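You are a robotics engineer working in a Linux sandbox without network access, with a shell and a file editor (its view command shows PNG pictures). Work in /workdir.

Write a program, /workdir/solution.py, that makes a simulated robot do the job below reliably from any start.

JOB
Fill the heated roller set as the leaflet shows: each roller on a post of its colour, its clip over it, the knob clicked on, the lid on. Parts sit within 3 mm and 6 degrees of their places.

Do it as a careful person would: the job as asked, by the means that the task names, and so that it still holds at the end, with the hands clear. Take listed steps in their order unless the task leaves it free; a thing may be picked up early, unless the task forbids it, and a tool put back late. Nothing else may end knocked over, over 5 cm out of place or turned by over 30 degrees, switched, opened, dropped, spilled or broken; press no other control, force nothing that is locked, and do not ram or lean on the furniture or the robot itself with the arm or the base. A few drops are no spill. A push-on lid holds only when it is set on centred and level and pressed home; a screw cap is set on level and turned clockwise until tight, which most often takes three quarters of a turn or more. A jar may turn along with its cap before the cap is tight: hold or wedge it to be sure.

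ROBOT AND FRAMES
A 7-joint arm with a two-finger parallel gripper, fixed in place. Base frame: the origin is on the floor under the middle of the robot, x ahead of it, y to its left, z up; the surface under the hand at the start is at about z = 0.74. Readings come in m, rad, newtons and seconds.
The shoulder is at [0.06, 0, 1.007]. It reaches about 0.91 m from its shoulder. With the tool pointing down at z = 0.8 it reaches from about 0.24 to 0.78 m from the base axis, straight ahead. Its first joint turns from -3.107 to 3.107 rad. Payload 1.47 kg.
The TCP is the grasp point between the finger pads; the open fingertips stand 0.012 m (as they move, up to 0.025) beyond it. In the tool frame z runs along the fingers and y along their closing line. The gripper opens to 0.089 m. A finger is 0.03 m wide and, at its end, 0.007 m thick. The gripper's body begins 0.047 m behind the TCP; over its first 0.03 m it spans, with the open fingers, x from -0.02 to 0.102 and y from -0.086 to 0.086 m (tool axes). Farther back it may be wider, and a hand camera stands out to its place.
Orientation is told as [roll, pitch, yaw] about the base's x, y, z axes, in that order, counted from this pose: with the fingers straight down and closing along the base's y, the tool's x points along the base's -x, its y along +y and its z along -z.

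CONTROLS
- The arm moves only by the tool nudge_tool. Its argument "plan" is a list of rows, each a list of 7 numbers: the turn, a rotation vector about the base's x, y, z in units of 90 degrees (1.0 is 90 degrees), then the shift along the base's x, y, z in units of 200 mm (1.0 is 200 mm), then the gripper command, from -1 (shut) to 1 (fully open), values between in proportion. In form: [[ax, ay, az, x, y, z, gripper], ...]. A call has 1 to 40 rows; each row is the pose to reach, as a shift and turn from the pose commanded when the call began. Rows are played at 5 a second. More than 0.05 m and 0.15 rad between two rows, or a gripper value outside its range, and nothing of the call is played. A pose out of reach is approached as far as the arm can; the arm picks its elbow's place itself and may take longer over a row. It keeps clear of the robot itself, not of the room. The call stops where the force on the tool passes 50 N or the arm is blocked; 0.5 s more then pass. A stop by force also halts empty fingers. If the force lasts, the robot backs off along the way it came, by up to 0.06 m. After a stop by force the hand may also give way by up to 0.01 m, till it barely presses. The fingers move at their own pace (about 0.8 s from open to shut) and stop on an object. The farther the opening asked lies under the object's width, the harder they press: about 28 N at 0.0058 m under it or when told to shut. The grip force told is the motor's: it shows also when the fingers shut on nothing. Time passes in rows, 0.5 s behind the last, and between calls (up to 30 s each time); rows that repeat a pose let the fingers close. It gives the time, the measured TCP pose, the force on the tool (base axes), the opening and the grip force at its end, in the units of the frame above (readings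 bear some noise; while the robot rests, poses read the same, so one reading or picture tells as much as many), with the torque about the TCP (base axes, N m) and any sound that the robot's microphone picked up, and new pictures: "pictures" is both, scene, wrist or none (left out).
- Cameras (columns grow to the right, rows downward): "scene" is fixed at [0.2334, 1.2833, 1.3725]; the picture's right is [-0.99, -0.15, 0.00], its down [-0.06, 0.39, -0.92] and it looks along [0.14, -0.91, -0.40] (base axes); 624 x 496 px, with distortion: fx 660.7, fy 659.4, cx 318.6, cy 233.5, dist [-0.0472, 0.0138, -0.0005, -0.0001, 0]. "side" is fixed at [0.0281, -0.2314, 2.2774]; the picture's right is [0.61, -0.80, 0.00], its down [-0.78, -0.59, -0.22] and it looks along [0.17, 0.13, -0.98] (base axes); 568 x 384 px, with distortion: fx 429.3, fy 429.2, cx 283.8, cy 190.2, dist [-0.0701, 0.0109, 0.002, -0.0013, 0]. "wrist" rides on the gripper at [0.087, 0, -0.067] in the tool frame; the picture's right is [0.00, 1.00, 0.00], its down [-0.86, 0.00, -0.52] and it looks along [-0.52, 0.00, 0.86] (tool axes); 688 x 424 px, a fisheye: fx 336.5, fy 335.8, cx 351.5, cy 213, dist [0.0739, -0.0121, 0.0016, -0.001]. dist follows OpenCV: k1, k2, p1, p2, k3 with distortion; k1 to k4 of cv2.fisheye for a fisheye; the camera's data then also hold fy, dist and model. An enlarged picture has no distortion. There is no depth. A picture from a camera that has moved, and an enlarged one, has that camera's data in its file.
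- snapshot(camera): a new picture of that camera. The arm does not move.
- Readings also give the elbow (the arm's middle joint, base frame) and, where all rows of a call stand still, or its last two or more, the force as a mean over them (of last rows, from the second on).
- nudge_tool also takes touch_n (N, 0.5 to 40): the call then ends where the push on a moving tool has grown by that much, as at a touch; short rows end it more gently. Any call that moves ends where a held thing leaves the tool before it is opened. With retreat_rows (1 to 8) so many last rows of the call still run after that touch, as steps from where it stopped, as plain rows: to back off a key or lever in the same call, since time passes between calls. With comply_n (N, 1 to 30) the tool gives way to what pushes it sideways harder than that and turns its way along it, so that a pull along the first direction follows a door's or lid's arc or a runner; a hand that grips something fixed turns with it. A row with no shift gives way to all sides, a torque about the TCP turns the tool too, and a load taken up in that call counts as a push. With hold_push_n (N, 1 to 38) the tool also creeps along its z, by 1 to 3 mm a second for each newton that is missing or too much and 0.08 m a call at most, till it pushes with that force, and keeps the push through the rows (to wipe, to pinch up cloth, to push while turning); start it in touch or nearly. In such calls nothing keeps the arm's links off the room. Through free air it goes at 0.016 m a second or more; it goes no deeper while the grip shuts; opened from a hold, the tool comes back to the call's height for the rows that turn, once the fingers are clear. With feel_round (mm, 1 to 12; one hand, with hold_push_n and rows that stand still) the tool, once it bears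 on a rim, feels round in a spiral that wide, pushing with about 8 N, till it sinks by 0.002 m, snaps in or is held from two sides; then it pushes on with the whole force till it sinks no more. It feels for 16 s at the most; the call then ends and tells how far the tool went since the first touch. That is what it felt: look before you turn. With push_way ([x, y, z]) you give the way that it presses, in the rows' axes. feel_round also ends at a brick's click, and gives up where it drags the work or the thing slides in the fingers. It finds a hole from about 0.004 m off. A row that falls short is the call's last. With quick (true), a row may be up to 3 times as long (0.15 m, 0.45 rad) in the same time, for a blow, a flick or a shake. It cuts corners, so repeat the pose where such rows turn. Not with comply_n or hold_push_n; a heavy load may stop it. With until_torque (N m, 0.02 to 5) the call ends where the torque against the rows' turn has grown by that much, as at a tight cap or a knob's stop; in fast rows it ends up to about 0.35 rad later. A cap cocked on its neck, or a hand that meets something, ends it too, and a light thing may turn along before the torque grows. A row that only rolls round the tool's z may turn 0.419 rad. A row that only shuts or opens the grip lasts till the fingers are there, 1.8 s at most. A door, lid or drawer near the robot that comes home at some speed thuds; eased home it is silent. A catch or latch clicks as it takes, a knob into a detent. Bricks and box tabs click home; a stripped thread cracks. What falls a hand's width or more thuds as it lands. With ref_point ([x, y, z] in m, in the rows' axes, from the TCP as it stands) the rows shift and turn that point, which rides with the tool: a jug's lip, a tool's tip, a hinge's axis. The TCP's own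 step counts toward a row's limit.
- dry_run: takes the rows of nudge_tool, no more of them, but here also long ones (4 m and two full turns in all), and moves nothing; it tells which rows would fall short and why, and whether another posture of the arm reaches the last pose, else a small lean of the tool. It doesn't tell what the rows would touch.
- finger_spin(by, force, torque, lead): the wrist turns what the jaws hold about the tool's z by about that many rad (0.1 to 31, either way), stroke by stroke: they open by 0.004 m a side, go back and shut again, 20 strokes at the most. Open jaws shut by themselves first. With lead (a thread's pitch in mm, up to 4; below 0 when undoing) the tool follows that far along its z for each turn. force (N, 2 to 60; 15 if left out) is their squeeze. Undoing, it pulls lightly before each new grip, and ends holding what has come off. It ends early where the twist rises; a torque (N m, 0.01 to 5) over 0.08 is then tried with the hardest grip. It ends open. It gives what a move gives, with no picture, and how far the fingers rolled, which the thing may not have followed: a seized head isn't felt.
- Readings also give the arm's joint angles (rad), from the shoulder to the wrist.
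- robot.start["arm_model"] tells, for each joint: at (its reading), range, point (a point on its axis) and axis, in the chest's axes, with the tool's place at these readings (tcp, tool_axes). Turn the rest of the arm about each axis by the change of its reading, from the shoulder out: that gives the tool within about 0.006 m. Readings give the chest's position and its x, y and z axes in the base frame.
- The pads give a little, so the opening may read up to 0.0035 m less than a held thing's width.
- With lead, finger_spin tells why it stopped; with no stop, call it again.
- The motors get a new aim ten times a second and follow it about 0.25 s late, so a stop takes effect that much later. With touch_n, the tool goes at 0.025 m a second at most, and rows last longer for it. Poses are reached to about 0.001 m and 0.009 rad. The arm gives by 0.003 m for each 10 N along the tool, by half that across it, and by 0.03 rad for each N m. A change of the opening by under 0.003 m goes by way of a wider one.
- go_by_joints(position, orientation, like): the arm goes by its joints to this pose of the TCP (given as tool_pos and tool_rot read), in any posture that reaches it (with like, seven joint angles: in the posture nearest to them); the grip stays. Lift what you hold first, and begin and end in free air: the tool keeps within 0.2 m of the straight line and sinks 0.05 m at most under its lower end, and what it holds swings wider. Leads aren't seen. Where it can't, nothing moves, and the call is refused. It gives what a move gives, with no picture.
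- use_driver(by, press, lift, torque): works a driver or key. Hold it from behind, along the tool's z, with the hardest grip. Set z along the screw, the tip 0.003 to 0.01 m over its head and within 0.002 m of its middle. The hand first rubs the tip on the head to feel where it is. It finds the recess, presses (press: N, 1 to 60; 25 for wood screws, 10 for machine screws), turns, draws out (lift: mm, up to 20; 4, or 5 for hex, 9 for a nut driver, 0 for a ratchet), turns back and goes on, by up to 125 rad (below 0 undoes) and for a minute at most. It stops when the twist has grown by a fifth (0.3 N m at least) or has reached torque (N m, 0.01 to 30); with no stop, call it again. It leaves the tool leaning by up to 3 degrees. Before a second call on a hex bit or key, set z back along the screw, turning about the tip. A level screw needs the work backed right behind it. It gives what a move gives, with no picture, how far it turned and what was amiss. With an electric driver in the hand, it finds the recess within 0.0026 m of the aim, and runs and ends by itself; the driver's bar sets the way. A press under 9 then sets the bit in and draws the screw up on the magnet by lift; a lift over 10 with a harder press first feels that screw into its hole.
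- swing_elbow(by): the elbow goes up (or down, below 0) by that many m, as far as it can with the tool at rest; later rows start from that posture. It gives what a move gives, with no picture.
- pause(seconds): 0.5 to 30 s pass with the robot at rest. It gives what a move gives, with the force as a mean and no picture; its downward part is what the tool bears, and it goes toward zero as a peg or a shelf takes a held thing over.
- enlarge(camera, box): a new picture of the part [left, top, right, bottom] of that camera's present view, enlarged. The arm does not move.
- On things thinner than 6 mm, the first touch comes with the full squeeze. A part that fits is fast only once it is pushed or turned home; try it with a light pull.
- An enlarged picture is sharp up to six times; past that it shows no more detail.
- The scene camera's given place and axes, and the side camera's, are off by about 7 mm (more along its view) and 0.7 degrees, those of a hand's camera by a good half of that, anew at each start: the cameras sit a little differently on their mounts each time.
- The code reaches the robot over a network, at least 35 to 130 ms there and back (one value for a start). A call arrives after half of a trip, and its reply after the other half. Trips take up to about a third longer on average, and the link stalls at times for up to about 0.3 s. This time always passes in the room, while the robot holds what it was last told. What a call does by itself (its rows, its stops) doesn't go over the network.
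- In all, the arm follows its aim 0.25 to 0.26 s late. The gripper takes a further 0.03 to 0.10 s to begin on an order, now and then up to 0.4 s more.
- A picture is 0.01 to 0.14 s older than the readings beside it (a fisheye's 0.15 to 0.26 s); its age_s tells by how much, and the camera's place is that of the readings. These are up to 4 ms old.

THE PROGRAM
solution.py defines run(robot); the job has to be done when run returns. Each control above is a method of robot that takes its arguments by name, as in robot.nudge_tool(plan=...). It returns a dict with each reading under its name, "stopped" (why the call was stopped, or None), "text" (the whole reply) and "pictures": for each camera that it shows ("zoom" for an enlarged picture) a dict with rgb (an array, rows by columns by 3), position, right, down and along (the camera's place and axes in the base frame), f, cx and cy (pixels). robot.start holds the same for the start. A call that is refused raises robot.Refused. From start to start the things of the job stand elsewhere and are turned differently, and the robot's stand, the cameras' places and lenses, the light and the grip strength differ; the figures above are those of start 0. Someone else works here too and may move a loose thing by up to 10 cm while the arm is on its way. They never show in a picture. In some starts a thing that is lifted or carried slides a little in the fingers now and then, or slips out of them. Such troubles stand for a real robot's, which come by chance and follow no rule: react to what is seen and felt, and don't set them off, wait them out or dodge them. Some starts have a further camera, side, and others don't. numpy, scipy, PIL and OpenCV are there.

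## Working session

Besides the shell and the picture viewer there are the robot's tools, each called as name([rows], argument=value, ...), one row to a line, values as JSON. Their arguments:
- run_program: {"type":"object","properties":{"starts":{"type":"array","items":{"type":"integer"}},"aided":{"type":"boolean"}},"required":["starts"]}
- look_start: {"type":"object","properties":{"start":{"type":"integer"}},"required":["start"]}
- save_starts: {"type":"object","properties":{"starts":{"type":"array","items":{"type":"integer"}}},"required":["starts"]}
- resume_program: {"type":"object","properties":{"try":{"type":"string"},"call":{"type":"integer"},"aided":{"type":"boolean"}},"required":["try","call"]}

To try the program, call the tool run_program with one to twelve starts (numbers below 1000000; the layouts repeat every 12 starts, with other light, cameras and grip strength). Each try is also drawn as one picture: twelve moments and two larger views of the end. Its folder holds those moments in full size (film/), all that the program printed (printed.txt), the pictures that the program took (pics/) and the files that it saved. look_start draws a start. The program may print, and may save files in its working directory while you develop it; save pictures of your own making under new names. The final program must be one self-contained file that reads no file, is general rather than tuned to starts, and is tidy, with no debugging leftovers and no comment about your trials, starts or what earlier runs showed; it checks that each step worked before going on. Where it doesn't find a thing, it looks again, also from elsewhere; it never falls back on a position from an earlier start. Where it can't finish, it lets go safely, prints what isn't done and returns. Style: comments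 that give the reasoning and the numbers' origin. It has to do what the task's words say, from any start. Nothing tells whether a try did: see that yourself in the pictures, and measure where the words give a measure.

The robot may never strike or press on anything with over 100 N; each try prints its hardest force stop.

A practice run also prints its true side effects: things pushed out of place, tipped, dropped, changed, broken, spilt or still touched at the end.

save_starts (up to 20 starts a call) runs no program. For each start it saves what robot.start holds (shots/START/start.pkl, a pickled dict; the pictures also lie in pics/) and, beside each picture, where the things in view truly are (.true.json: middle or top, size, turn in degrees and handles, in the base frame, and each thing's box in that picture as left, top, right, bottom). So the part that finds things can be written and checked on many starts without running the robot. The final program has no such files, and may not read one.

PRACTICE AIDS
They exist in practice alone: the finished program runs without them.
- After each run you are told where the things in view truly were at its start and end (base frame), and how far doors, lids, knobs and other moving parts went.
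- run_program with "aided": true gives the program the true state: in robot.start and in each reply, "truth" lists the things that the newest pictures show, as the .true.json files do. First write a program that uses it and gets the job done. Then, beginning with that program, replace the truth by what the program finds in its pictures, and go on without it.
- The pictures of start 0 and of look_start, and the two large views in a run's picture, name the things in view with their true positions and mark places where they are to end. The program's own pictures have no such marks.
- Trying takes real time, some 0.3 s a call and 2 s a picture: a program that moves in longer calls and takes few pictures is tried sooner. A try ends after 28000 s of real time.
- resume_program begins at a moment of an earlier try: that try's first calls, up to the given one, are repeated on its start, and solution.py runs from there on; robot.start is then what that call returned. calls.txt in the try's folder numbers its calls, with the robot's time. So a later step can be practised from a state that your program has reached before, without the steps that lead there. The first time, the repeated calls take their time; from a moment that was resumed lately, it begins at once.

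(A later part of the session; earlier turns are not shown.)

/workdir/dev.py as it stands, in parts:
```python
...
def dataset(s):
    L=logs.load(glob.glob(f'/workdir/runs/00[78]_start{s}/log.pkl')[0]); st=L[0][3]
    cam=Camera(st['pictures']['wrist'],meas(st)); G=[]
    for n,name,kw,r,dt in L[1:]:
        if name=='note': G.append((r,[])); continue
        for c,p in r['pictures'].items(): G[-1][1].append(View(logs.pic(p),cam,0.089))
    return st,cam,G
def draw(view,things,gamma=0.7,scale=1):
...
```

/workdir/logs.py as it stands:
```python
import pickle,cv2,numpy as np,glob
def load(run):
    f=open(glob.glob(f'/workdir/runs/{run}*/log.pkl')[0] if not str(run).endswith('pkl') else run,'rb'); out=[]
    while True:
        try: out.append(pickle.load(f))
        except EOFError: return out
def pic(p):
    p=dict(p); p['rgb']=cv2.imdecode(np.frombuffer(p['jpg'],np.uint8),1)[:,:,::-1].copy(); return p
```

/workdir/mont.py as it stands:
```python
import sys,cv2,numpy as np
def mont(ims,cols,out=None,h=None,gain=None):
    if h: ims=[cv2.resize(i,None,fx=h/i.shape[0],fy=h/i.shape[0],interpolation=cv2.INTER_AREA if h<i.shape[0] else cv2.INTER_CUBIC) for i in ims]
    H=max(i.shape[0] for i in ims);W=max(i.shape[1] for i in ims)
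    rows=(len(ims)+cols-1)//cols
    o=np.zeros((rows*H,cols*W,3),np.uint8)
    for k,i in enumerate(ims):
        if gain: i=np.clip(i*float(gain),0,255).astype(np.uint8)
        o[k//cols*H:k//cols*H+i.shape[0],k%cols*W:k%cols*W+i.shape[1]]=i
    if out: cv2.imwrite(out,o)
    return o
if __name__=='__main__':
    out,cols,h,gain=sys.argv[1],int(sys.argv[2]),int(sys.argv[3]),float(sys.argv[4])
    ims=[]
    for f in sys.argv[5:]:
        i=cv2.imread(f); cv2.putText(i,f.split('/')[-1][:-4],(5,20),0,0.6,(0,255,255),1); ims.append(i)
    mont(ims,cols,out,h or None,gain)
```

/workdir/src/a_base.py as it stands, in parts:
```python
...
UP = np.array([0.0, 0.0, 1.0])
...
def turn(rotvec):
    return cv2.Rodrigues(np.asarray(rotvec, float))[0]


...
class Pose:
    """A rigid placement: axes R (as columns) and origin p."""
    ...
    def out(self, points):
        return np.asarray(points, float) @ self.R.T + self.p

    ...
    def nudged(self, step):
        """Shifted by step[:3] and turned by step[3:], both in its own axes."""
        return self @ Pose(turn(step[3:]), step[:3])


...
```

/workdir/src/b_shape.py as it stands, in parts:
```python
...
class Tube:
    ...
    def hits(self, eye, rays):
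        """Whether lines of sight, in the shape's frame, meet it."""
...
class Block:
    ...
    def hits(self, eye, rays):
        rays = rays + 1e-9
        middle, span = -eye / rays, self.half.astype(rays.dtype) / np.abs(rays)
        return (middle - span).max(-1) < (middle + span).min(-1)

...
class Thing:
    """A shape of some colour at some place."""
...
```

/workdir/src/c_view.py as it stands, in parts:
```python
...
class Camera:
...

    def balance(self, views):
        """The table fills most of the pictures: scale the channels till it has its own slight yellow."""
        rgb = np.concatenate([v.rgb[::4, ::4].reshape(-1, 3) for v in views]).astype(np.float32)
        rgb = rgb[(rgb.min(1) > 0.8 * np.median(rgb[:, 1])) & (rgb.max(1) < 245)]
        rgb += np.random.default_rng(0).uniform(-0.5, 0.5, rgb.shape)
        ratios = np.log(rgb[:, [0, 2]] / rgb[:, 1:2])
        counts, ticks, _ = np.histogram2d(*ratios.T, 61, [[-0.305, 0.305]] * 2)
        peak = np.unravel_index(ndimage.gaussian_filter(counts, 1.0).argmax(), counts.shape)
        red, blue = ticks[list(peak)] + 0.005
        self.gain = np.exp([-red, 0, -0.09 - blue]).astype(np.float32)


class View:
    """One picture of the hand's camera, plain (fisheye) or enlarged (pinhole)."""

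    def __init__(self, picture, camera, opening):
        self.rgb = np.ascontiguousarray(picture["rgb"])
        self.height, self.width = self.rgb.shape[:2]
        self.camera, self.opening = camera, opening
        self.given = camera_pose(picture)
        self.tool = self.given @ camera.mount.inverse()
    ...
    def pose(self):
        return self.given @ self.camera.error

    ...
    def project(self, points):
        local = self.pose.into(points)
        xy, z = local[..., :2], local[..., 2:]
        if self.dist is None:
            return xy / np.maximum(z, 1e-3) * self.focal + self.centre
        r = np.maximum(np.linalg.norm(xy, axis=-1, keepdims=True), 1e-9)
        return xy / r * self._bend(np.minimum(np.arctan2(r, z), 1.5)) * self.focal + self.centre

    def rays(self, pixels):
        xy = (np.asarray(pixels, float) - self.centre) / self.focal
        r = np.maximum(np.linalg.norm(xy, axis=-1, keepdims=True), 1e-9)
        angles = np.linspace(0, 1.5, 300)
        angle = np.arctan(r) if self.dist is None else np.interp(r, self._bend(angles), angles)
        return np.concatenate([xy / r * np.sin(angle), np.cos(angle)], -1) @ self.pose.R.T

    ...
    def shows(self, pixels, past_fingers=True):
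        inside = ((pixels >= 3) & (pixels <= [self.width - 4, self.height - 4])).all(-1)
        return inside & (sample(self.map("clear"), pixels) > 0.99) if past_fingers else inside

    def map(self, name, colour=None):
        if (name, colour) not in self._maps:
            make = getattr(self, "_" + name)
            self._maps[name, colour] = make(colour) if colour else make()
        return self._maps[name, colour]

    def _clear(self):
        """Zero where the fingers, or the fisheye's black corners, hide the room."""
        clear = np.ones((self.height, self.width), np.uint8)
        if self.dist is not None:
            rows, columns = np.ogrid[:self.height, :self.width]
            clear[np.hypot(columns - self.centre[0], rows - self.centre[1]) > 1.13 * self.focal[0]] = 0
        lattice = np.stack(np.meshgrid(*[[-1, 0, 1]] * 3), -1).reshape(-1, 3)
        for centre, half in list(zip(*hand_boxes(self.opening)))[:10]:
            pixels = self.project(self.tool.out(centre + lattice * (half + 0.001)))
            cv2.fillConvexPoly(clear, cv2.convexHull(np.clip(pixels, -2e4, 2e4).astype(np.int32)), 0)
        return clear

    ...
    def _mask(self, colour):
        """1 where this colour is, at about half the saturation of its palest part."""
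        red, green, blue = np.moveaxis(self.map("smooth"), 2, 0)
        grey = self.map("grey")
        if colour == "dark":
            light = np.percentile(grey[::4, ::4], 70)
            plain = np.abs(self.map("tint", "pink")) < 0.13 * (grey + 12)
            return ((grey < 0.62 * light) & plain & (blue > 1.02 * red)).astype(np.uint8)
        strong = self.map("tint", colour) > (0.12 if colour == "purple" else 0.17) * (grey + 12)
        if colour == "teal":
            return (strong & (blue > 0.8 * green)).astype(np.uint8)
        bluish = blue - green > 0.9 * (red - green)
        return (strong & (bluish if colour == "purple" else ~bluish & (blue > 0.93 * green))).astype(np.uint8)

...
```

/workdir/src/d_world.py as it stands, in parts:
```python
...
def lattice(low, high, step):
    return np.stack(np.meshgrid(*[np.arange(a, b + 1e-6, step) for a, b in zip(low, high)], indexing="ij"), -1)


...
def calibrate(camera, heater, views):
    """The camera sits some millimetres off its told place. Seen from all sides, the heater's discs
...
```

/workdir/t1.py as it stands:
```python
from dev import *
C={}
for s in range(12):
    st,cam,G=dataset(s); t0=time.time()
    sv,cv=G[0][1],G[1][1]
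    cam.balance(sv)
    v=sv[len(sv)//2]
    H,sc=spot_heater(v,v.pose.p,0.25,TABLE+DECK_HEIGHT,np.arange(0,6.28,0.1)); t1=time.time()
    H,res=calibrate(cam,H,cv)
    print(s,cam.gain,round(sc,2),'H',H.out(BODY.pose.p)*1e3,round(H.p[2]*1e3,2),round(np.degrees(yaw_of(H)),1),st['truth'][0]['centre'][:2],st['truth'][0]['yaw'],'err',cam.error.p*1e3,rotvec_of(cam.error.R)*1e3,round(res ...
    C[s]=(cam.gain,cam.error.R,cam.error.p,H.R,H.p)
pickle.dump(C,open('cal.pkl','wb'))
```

```bash
cd /workdir; cat >> dev.py <<'EOF'
def masks(v):
    im=(draw(v,[])*0.6).astype(np.uint8)
    for c,col in (('dark',(0,255,255)),('purple',(255,0,120)),('teal',(200,255,0)),('pink',(120,80,255))):
        im[(v.map('mask',c)>0)]=col
    im[v.map('clear')==0]//=3
    return im
EOF
cat > t2.py <<'EOF'
from dev import *
ims=[]
for s in (1,5,10):
    st,cam,G=dataset(s); sv,cv=G[0][1],G[1][1]; cam.balance(sv)
    for v in (sv[1 if s==10 else 2],sv[4]): ims+=[draw(v,[]),masks(v)]
mont(ims,4,'v/a.png',300)
EOF
python t2.py
```

```text
(no output)
```

View /workdir/v/a.png

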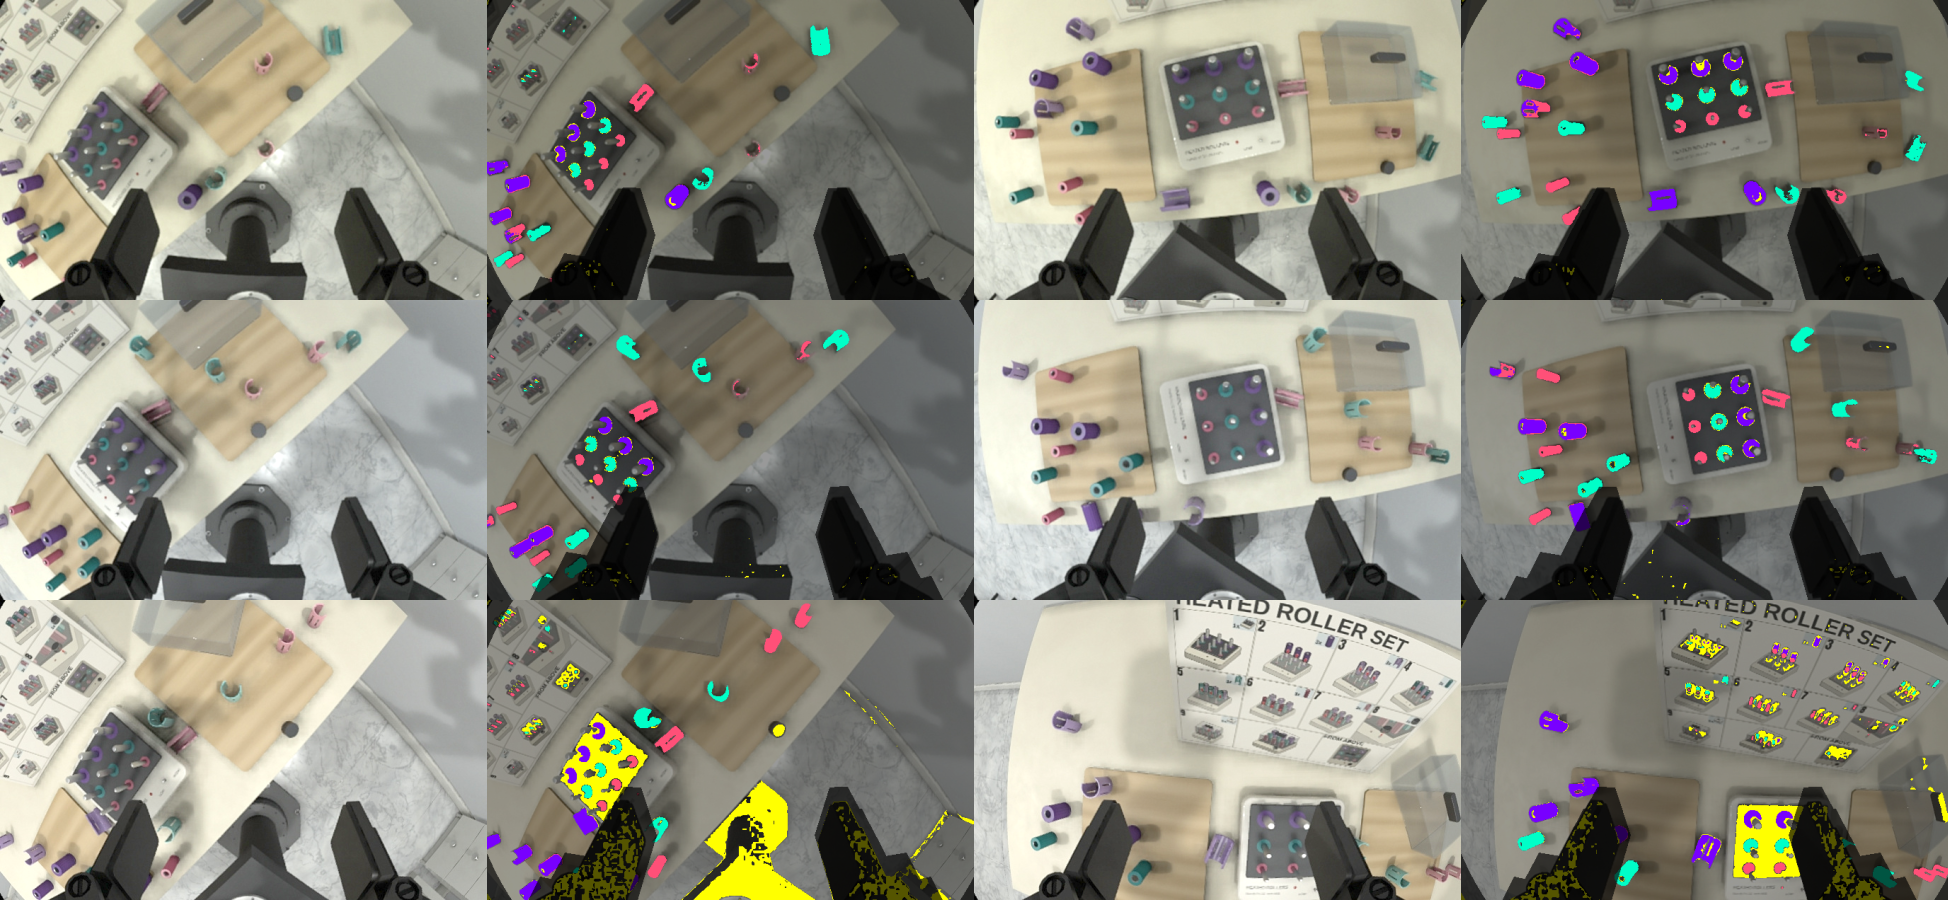

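```bash
cd /workdir; python - <<'EOF'
s=open('src/c_view.py').read()
a=s.index('    def balance'); b=s.index('class View')
s=s[:a]+'''    def balance(self, views, heater):
        """Scales the colour channels till the heater's white panel is grey."""
        panel = heater.out(lattice([-0.08, -0.112, PANEL_Z], [0.08, -0.08, PANEL_Z], 0.004).reshape(-1, 3))
        colours = []
        for view in views:
            pixels = view.project(panel)
            columns, rows = pixels[view.shows(pixels)].astype(int).T
            colours.append(view.map("smooth")[rows, columns] / self.gain + 1)
            view.forget()
        colours = np.concatenate(colours)
        self.gain = np.median(colours[:, 1:2] / colours, axis=0).astype(np.float32)


'''+s[b:]
s=s.replace('''    def _clear(self):''','''    def forget(self):
        self._maps = {}

    def _clear(self):''')
s=s.replace("& plain & (blue > 1.02 * red))","& plain & (blue + 12 > 0.8 * (red + 12)))")
open('src/c_view.py','w').write(s)
s=open('t1.py').read()
s=s.replace("    cam.balance(sv)\n    v=sv[len(sv)//2]\n","    v=min(sv,key=lambda v:np.linalg.norm(v.project(np.array(st['truth'][0]['centre']))-[350,180]))\n").replace("    H,res=calibrate(cam,H,cv)","    cam.balance(cv,H); H,res=calibrate(cam,H,cv)")
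open('t1.py','w').write(s)
EOF
python t1.py; cat >> dev.py <<'EOF'
def caldata(s):
    st,cam,G=dataset(s); g,R,p,HR,Hp=pickle.load(open('/workdir/cal.pkl','rb'))[s]; cam.gain=g; cam.error=Pose(R,p); return st,cam,G,Pose(HR,Hp)
def truthing(t):
    c=dict(s='pink',m='teal',l='purple')[t['name'][0]]; k=t['name'].split()[-1]
    return Thing(k,c,SHAPES[k,c],Pose(turn(np.radians(t['yaw'])*UP),t['centre']))
EOF
cat > t2.py <<'EOF'
from dev import *
S={}
for s in range(12):
    st,cam,G,H=caldata(s)
    T=[truthing(t) for t in st['truth'][1:] if t['tilt']==0]
    for t in T:
        if t.kind=='clip': t.pose=t.pose.nudged([0,-0.003,0,0,0,0])
    for g,vs in G:
        for v in vs:
            sm=v.map('smooth'); light=np.percentile(v.map('grey')[::4,::4],70)
            for t in T:
                P=t.pose.out(t.shape.cloud*[0.95,0.95,0.85]); px=v.project(P); ok=v.shows(px); e=v.pose.p
                for d in ([1.5,0],[-1.5,0],[0,1.5],[0,-1.5]): ok&=t.hits(e,v.rays(px+d))
                c,r=np.round(px[ok]).astype(int).T; S.setdefault(t.colour+t.kind,[]).append(np.c_[sm[r,c],np.full(len(r),light)])
            if g=='survey':
                near=cv2.dilate(sum(v.map('mask',c) for c in COLOURS),np.ones((21,21))); m=(near==0)&(v.map('clear')>0)
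                x=sm[m][::20]; S.setdefault('bg',[]).append(np.c_[x,np.full(len(x),light)])
            v.forget()
ims=[]
for k in sorted(S):
    x=np.concatenate(S[k]); g=x[:,:3].mean(1)+12; a=(x[:,0]-x[:,1])/g; b=(x[:,2]-x[:,1])/g
    Hh=np.histogram2d(-b,a,200,[[-.8,.8],[-.8,.8]])[0]
    im=cv2.resize(cv2.applyColorMap((np.log1p(Hh)/np.log1p(Hh.max())*255).astype(np.uint8),cv2.COLORMAP_INFERNO),(400,400),interpolation=0)
    for q in range(0,400,50): im[q,::3]=128+127*(q==200); im[::3,q]=128+127*(q==200)
    cv2.putText(im,k,(5,20),0,.6,(0,255,0),2); ims.append(im)
mont(ims,4,'v/a.png')
EOF
python t2.py
```

```text
0 [1.09 1.   0.99] 0.69 H [392.11 -56.85 761.16] 787.16 65.7 [0.393, -0.057] 65.0 err [-4.48  5.87  6.33] [-0.13 -3.32 -7.85] 0.117 1.0 0.8
1 [1.01 1.   1.14] 0.71 H [432.47 305.38 762.04] 788.04 -38.7 [0.432, 0.305] -38.0 err [0.76 4.83 4.48] [1.06 0.92 7.74] 0.136 1.0 0.7
2 [1.07 1.   1.  ] 0.72 H [492.22 -49.4  762.45] 788.45 -89.8 [0.493, -0.049] -91.0 err [-2.12  2.33  4.41] [  7.42   1.29 -18.91] 0.192 1.0 0.7
3 [0.99 1.   1.09] 0.71 H [522.17 346.97 761.98] 787.98 33.7 [0.523, 0.347] 36.0 err [-1.34 -2.96 -4.59] [-13.09 -11.86  48.58] 0.304 0.9 0.7
4 [0.96 1.   1.11] 0.71 H [521.46 312.83 763.03] 789.03 41.4 [0.521, 0.313] 42.0 err [ 4.56 -2.54  4.51] [ 0.67 -3.23  7.65] 0.081 0.9 0.6
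5 [1.01 1.   1.05] 0.7 H [412.27 283.12 761.43] 787.43 -128.5 [0.411, 0.283] -131.0 err [-3.9  -6.33 -6.51] [-13.74  12.52 -34.46] 0.165 0.8 0.6
6 [1.04 1.   1.03] 0.57 H [529.07 395.46 760.8 ] 786.8 -47.7 [0.528, 0.394] -46.0 err [ 1.51  0.04 -1.51] [  5.64 -16.18  33.95] 0.213 0.9 0.7
7 [1.   1.   1.02] 0.69 H [362.9  265.82 761.15] 787.15 -140.6 [0.363, 0.266] -141.0 err [ 3.84 -4.71  0.95] [-0.76  4.19 -4.57] 0.137 0.9 0.6
8 [0.98 1.   1.06] 0.7 H [451.66 358.81 761.57] 787.57 60.1 [0.451, 0.359] 59.0 err [-1.37 -1.35  7.68] [ -6.35   2.14 -13.25] 0.099 0.9 0.6
9 [1.   1.   1.01] 0.68 H [ 414.   -154.86  760.98] 786.98 -93.6 [0.414, -0.155] -93.0 err [ 4.36  2.97 -9.73] [  3.71 -10.68   5.61] 0.122 0.8 0.6
10 [0.99 1.   1.07] 0.73 H [487.05 -99.28 760.94] 786.94 -88.3 [0.487, -0.1] -88.0 err [ 1.82 -2.77  4.47] [ 0.68 -1.79 -3.35] 0.083 0.8 0.6
11 [1.05 1.   1.12] 0.7 H [475.82 266.27 761.14] 787.14 -45.7 [0.476, 0.266] -46.0 err [-0.84  5.89  8.54] [18.11  0.58 -9.74] 0.169 0.8 0.6
```

View /workdir/v/a.png

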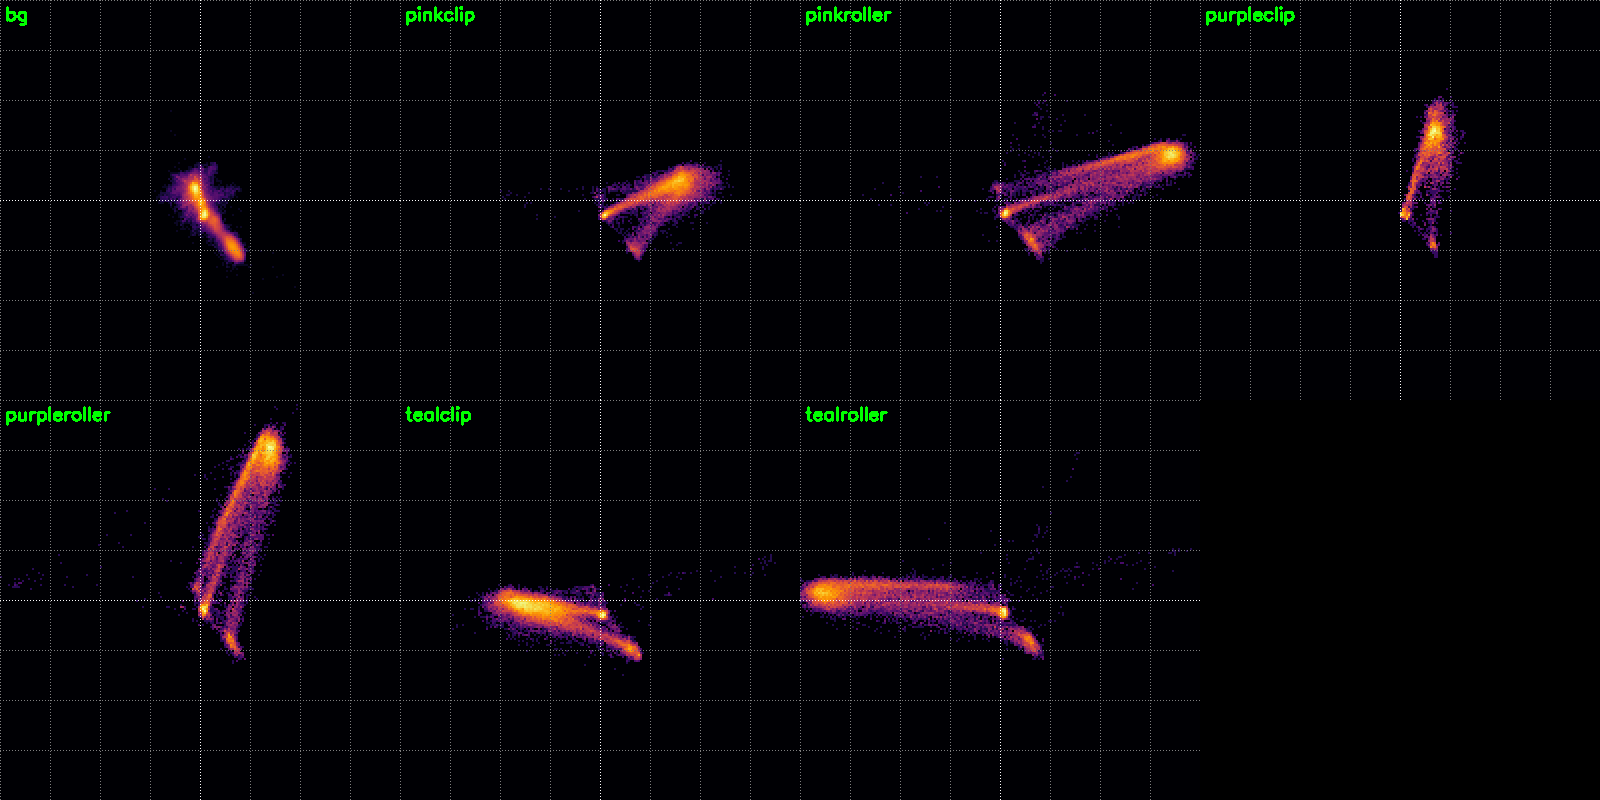

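```bash
cd /workdir && ls && ls src runs && wc -l src/* && cat src/a_base.py src/b_shape.py
```

```text
cal.pkl
cal0.py
cal_wrist.pkl
cal_zoom.pkl
dev.py
g.py
logs.py
mont.py
pics
runs
shots
solution.py
src
start0
t1.py
t2.py
v
runs:
002_start1
003_start0
004_start0
005_start0
006_start0
007_start0
007_start1
007_start2
007_start6
008_start10
008_start11
008_start3
008_start4
008_start5
008_start7
008_start8
008_start9

src:
a_base.py
b_shape.py
c_view.py
d_world.py
rec.py
x1.py
x2.py
  120 src/a_base.py
  217 src/b_shape.py
  346 src/c_view.py
   78 src/d_world.py
   20 src/rec.py
   36 src/x1.py
   30 src/x2.py
  847 total
import cv2
import numpy as np
from scipy import ndimage
from scipy.spatial.transform import Rotation

UP = np.array([0.0, 0.0, 1.0])
TOOL_ZERO = np.diag([-1.0, 1.0, -1.0])  # the tool's axes where tool_rot reads zero


# ---------------------------------------------------------------- geometry

def unit(v):
    v = np.asarray(v, float)
    return v / np.maximum(np.linalg.norm(v, axis=-1, keepdims=True), 1e-12)


def turn(rotvec):
    return cv2.Rodrigues(np.asarray(rotvec, float))[0]


def rotvec_of(matrix):
    return Rotation.from_matrix(matrix).as_rotvec()


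def heading(angle):
    return np.stack([np.cos(angle), np.sin(angle), np.zeros_like(angle, float)], -1)


def angle_between(a, b):
    return float(np.arccos(np.clip(unit(a) @ unit(b), -1, 1)))


def wrap(angle):
    return (angle + np.pi) % (2 * np.pi) - np.pi


def axes_from(z, y):
    """A rotation matrix with this z axis and a y axis as near to y as can be."""
    z = unit(z)
    x = np.cross(y, z)
    if np.linalg.norm(x) < 1e-6:
        x = np.cross(np.roll(z, 1) + [0.3, 0.1, 0.2], z)
    x = unit(x)
    return np.column_stack([x, np.cross(z, x), z])


class Pose:
    """A rigid placement: axes R (as columns) and origin p."""

    def __init__(self, R=np.eye(3), p=(0, 0, 0)):
        self.R, self.p = np.array(R, float), np.array(p, float)

    def __matmul__(self, other):
        return Pose(self.R @ other.R, self.R @ other.p + self.p)

    def inverse(self):
        return Pose(self.R.T, -self.R.T @ self.p)

    def out(self, points):
        return np.asarray(points, float) @ self.R.T + self.p

    def into(self, points):
        return (np.asarray(points, float) - self.p) @ self.R

    def shifted(self, by):
        return Pose(self.R, self.p + by)

    def nudged(self, step):
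        """Shifted by step[:3] and turned by step[3:], both in its own axes."""
        return self @ Pose(turn(step[3:]), step[:3])


def tool_axes(yaw, lean=0.0):
    """Fingers down, turned by yaw; a positive lean brings the camera's view toward the vertical."""
    return Rotation.from_euler("xyz", [0, lean, yaw]).as_matrix() @ TOOL_ZERO


# ---------------------------------------------------------------- kinematics

class Kinematics:
    """The arm's joint model, used to tell beforehand what it can reach and in which posture."""

    def __init__(self, start):
        model = start["arm_model"]
        self.chest = Pose(np.array(start["chest axes"]).T, start["chest position"])
        self.at = np.array(model["at"])
        self.low, self.high = np.array(model["range"]).T
        self.points, self.axes = np.array(model["point"]), unit(model["axis"])
        self.tool = Pose(np.array(model["tool_axes"]).T, model["tcp"])
        self.shoulder = self.chest.out(self.points[0])

    def forward(self, joints):
        """The tool's pose, and a point on each joint's axis with that axis."""
        R, p = self.chest.R, self.chest.p
        points, axes = np.empty((7, 3)), np.empty((7, 3))
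        for i in range(7):
            points[i], axes[i] = R @ self.points[i] + p, R @ self.axes[i]
            R = R @ turn(self.axes[i] * (joints[i] - self.at[i]))
            p = points[i] - R @ self.points[i]
        return Pose(R, p) @ self.tool, points, axes

    def bearing(self, point):
        return np.arctan2(point[1] - self.shoulder[1], point[0] - self.shoulder[0])

    def solve(self, pose, seed=None):
        """Joint angles for a tool pose with the elbow straight up (third joint at zero), or None."""
        if seed is None:
            bearing = self.bearing(pose.p - 0.2 * pose.R[:, 2])
            yaw = np.arctan2(pose.R[0, 1], -pose.R[1, 1])
            seed = [bearing, 0.1, 0, 1.6, 0, 1.4, wrap(bearing - yaw)]
        joints, free = np.array(seed, float), [0, 1, 3, 4, 5, 6]
        for _ in range(30):
            tool, points, axes = self.forward(joints)
            error = np.r_[pose.p - tool.p, 0.3 * rotvec_of(pose.R @ tool.R.T)]
            if np.linalg.norm(error) < 3e-4:
                return joints
            J = np.vstack([np.cross(axes, tool.p - points).T, 0.3 * axes.T])[:, free]
            step = J.T @ np.linalg.solve(J @ J.T + 1e-4 * np.eye(6), error)
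            joints[free] += step * min(1.0, 0.5 / np.abs(step).max())
        return None


# ---------------------------------------------------------------- shapes

def outline_of_edges(eye, points, face_a, face_b, bevel):
    """Those edge points where one face is seen and the other is not, with the outward normal of the
    line of sight there and the edge's direction. A bevelled edge lies a little farther in."""
    sight = points - eye
    a, b = (face_a * sight).sum(1), (face_b * sight).sum(1)
    normal = unit(np.abs(b)[:, None] * face_a + np.abs(a)[:, None] * face_b)
    inset = bevel * np.minimum(np.abs(a), np.abs(b)) / np.hypot(a, b)
    keep = a * b < 0
    return (points - inset[:, None] * normal)[keep], normal[keep], np.cross(face_a, face_b)[keep]


class Tube:
    """A cylinder about z, centred on its origin. With `gap` it is a shell, open toward -y over
    twice that angle."""

    def __init__(self, radius, length, inner=0.0, gap=0.0, bevel=0.0):
        self.radius, self.length, self.inner, self.gap = radius, length, inner, gap
        self.half = np.array([radius, radius, length / 2])
        arc = heading(np.linspace(gap, 2 * np.pi - gap, 49)[:-1] + (np.pi - gap) / 48 - np.pi / 2)
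        self.levels = np.linspace(-0.46, 0.46, max(int(length / 0.0025), 2))[:, None] * length * UP
        edges = []
        for end in (UP, -UP):
            edges.append((arc * radius + end * length / 2, arc, end, bevel))
            if gap:
                edges.append((arc * inner + end * length / 2, -arc, end, (radius - inner) / 2))
        for side in (1, -1) if gap else ():
            out = heading(side * gap - np.pi / 2)
            lip = side * np.cross(out, UP)
            edges += [(out * radius + self.levels, out, lip, 0.0), (out * inner + self.levels, -out, lip, 0.0)]
        self.edges = [np.concatenate([np.broadcast_to(e[i], e[0].shape) for e in edges]) for i in range(3)]
        self.edges.append(np.concatenate([np.full(len(e[0]), e[3]) for e in edges]))
        ring = heading(np.linspace(gap, 2 * np.pi - gap, 21) - np.pi / 2) * radius
        heights = np.linspace(-0.5, 0.5, int(length / 0.007) + 2)[:, None, None] * length * UP
        self.cloud = (ring + heights).reshape(-1, 3)

    def hits(self, eye, rays):
        """Whether lines of sight, in the shape's frame, meet it."""
        ex, ey, ez = eye[..., 0], eye[..., 1], eye[..., 2]
        dx, dy, dz = rays[..., 0], rays[..., 1], rays[..., 2] + 1e-9
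        flat = dx * dx + dy * dy + 1e-10
        nearest = -(ex * dx + ey * dy) / flat
        miss = (ex * dy - ey * dx) ** 2 / flat
        middle, span = -ez / dz, self.length / 2 / np.abs(dz)
        chord = np.sqrt(np.maximum(self.radius ** 2 - miss, 0) / flat)
        enter, leave = np.maximum(nearest - chord, middle - span), np.minimum(nearest + chord, middle + span)
        if not self.gap:
            return enter < leave
        hollow = np.sqrt(np.maximum(self.inner ** 2 - miss, 0) / flat)
        slope = float(np.tan(self.gap))

        def solid(t):
            return np.abs(ex + t * dx) > -(ey + t * dy) * slope

        near_end, far_start = np.minimum(leave, nearest - hollow), np.maximum(enter, nearest + hollow)
        return (((enter < near_end) & (solid(enter) | solid(near_end)))
                | ((far_start < leave) & (solid(far_start) | solid(leave))))

    def outline(self, eye):
        pieces = [outline_of_edges(eye, *self.edges)]
        away = np.hypot(eye[0], eye[1])
        for side in (1, -1) if away > self.radius else ():
            out = heading(np.arctan2(eye[1], eye[0]) + side * np.arccos(self.radius / away))
            points = out * self.side_radius(self.levels[:, 2:]) + self.levels
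            pieces.append((points, np.broadcast_to(out, points.shape), np.broadcast_to(UP, points.shape)))
        points, normal, along = (np.concatenate(p) for p in zip(*pieces))
        keep = ~self.hits(eye, points + 0.001 * normal - eye) if self.gap else slice(None)
        return points[keep], normal[keep], along[keep]

    def side_radius(self, z):
        return np.full_like(z, self.radius)

    def distance(self, points):
        d = np.stack([np.hypot(points[..., 0], points[..., 1]) - self.radius,
                      np.abs(points[..., 2]) - self.length / 2], -1)
        return np.linalg.norm(np.maximum(d, 0), axis=-1) + np.minimum(d.max(-1), 0)


class Spool(Tube):
    """A roller: between its two 4 mm rims the ribbed body is 0.8 mm slimmer all round."""

    def side_radius(self, z):
        return self.radius - 0.0008 * (np.abs(z) < self.length / 2 - 0.004)


class Block:
    """A box centred on its origin, with rounded upright corners."""

    def __init__(self, size, corner=0.0, bevel=0.0, spacing=0.005):
        self.half = half = np.array(size) / 2
        self.length = size[2]
        axes, edges, faces = np.eye(3), [], []
        for i in range(3):
            j, k = (i + 1) % 3, (i + 2) % 3
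            extent = half[i] - (bevel if i == 2 else corner)
            line = np.linspace(-extent, extent, int(extent / 0.0015) + 2)[:, None] * axes[i]
            for a in (axes[j], -axes[j]):
                for b in (axes[k], -axes[k]):
                    edges.append((line + (a + b) * half, a, b, 0.586 * corner if i == 2 else bevel))
            ticks = [np.linspace(-h, h, 2 if n == i else int(2 * h / spacing) + 2) for n, h in enumerate(half)]
            faces.append(np.stack(np.meshgrid(*ticks), -1).reshape(-1, 3))
        self.edges = [np.concatenate([np.broadcast_to(e[i], e[0].shape) for e in edges]) for i in range(3)]
        self.edges.append(np.concatenate([np.full(len(e[0]), e[3]) for e in edges]))
        self.cloud = np.concatenate(faces)
        core = np.clip(self.cloud[:, :2], corner - half[:2], half[:2] - corner)
        beyond = self.cloud[:, :2] - core
        self.cloud[:, :2] = core + unit(beyond) * np.minimum(np.linalg.norm(beyond, axis=1), corner)[:, None]

    def hits(self, eye, rays):
        rays = rays + 1e-9
        middle, span = -eye / rays, self.half.astype(rays.dtype) / np.abs(rays)
        return (middle - span).max(-1) < (middle + span).min(-1)

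    def outline(self, eye):
        return outline_of_edges(eye, *self.edges)

    def distance(self, points):
        return box_distance(points, self.half)


def box_distance(points, half):
    d = np.abs(points) - half
    return np.linalg.norm(np.maximum(d, 0), axis=-1) + np.minimum(d.max(-1), 0)


class Thing:
    """A shape of some colour at some place."""

    def __init__(self, kind, colour, shape, pose):
        self.kind, self.colour, self.shape, self.pose = kind, colour, shape, pose
        self.match = 0.0
        self.failures = 0

    def __str__(self):
        return self.kind if self.colour == "dark" else f"{self.colour} {self.kind}"

    def at(self, pose):
        return Thing(self.kind, self.colour, self.shape, pose)

    def hits(self, eye, rays):
        return self.shape.hits(self.pose.into(eye), rays @ self.pose.R)

    def distance(self, points):
        return self.shape.distance(self.pose.into(points))

    def cloud(self):
        return self.pose.out(self.shape.cloud)

    def tilt(self):
        return angle_between(self.pose.R[:, 2], UP)


# The set's measures (m), taken from calibrated close-ups and from the gripper's opening on the parts.
TABLE = 0.74
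BOARD = 0.008  # the thickness of the boards that some parts stand on
COLOURS = ("purple", "teal", "pink")  # large, medium, small: the leaflet's order
ROLLER_RADIUS = dict(purple=0.018, teal=0.015, pink=0.012)
SHAPES = {("knob", "dark"): Tube(0.013, 0.014, bevel=0.0006),
          ("lid", "dark"): Block((0.07, 0.014, 0.022), corner=0.004, bevel=0.0006)}  # known by its handle
for _colour, _radius in ROLLER_RADIUS.items():
    SHAPES["roller", _colour] = Spool(_radius, 0.062, bevel=0.0008)
    SHAPES["clip", _colour] = Tube(_radius + 0.0026, 0.056, inner=_radius + 0.0006, gap=np.radians(50))
LID = Block((0.184, 0.150, 0.076), corner=0.003)
LID_UNDER_HANDLE = Pose(p=(0, 0, -0.049))

# The heater's frame: origin at the foot of the middle post, x along the rows, y away from the panel.
DECK_HEIGHT = 0.047
ROW_Y = dict(purple=0.051, teal=0.0, pink=-0.045)
COLUMN_X = (-0.06, 0.0, 0.06)
POST_RADIUS = dict(purple=0.008, teal=0.006, pink=0.0045)
POST_LENGTH = 0.054
PANEL_Z = -0.006
SHAFT = np.array([0.055, -0.097, PANEL_Z])
SHAFT_LENGTH = 0.01
DECK = Thing("deck", "dark", Block((0.176, 0.142, 0.006), 0.004, 0.0006), Pose(p=(0, 0.006, -0.003)))
BODY = Thing("body", "white", Block((0.204, 0.214, 0.04), 0.018), Pose(p=(0, -0.017, PANEL_Z - 0.02)))
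POSTS, DISCS = [], []
for _colour in COLOURS:
    for _x in COLUMN_X:
        POSTS.append(Thing("post", "steel", Tube(POST_RADIUS[_colour], POST_LENGTH),
                           Pose(p=(_x, ROW_Y[_colour], POST_LENGTH / 2))))
        DISCS.append(Thing("disc", _colour, Tube(ROLLER_RADIUS[_colour] - 0.002, 0.0002),
                           Pose(p=(_x, ROW_Y[_colour], 0.0002))))


def hand_boxes(opening):
    """Centres and half sizes of boxes round the hand (tool frame), read off side views of it. The
    fingers swing on links, so they stand farther out the more they are shut."""
    tip, y = fingertip(opening), opening / 2
    elbow_y = np.interp(opening, [0.011, 0.049, 0.089], [0.058, 0.074, 0.087])
    elbow_z = np.interp(opening, [0.011, 0.049, 0.089], [-0.040, -0.046, -0.060])
    middle_y = (y + 0.017 + elbow_y) / 2
    sided = [(-0.016, 0.016, y, y + 0.007, tip - 0.040, tip),  # pad
             (-0.008, 0.008, y, y + 0.014, tip - 0.040, tip - 0.007),  # its backing
             (-0.015, 0.015, y, y + 0.018, tip - 0.075, tip - 0.039),  # knuckle
             (-0.008, 0.008, y, middle_y, -0.09, tip - 0.048),  # links
             (-0.008, 0.008, y, elbow_y, -0.09, elbow_z + 0.006)]
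    spans = sided + [(a, b, -d, -c, e, f) for a, b, c, d, e, f in sided]
    spans += [(-0.028, 0.028, -0.053, 0.053, -0.085, -0.047),  # body
              (-0.038, 0.038, -0.053, 0.053, -0.150, -0.085),
              (-0.057, -0.03, -0.015, 0.015, -0.123, -0.080),  # box on its back
              (0.075, 0.113, -0.016, 0.016, -0.102, -0.064),  # camera
              (0.03, 0.085, -0.008, 0.008, -0.135, -0.090),  # its stalk
              (-0.046, 0.046, -0.055, 0.055, -0.290, -0.150)]  # wrist
    spans = np.array(spans).reshape(-1, 3, 2)
    return spans.mean(2), np.diff(spans, axis=2)[..., 0] / 2


def fingertip(opening):
    return float(np.interp(opening, [0.0, 0.025, 0.037, 0.049, 0.07, 0.089],
                           [0.0235, 0.025, 0.0246, 0.0235, 0.019, 0.012]))


CORNERS = np.array([[x, y, z] for x in (-1, 1) for y in (-1, 1) for z in (-1, 1)], float)
```

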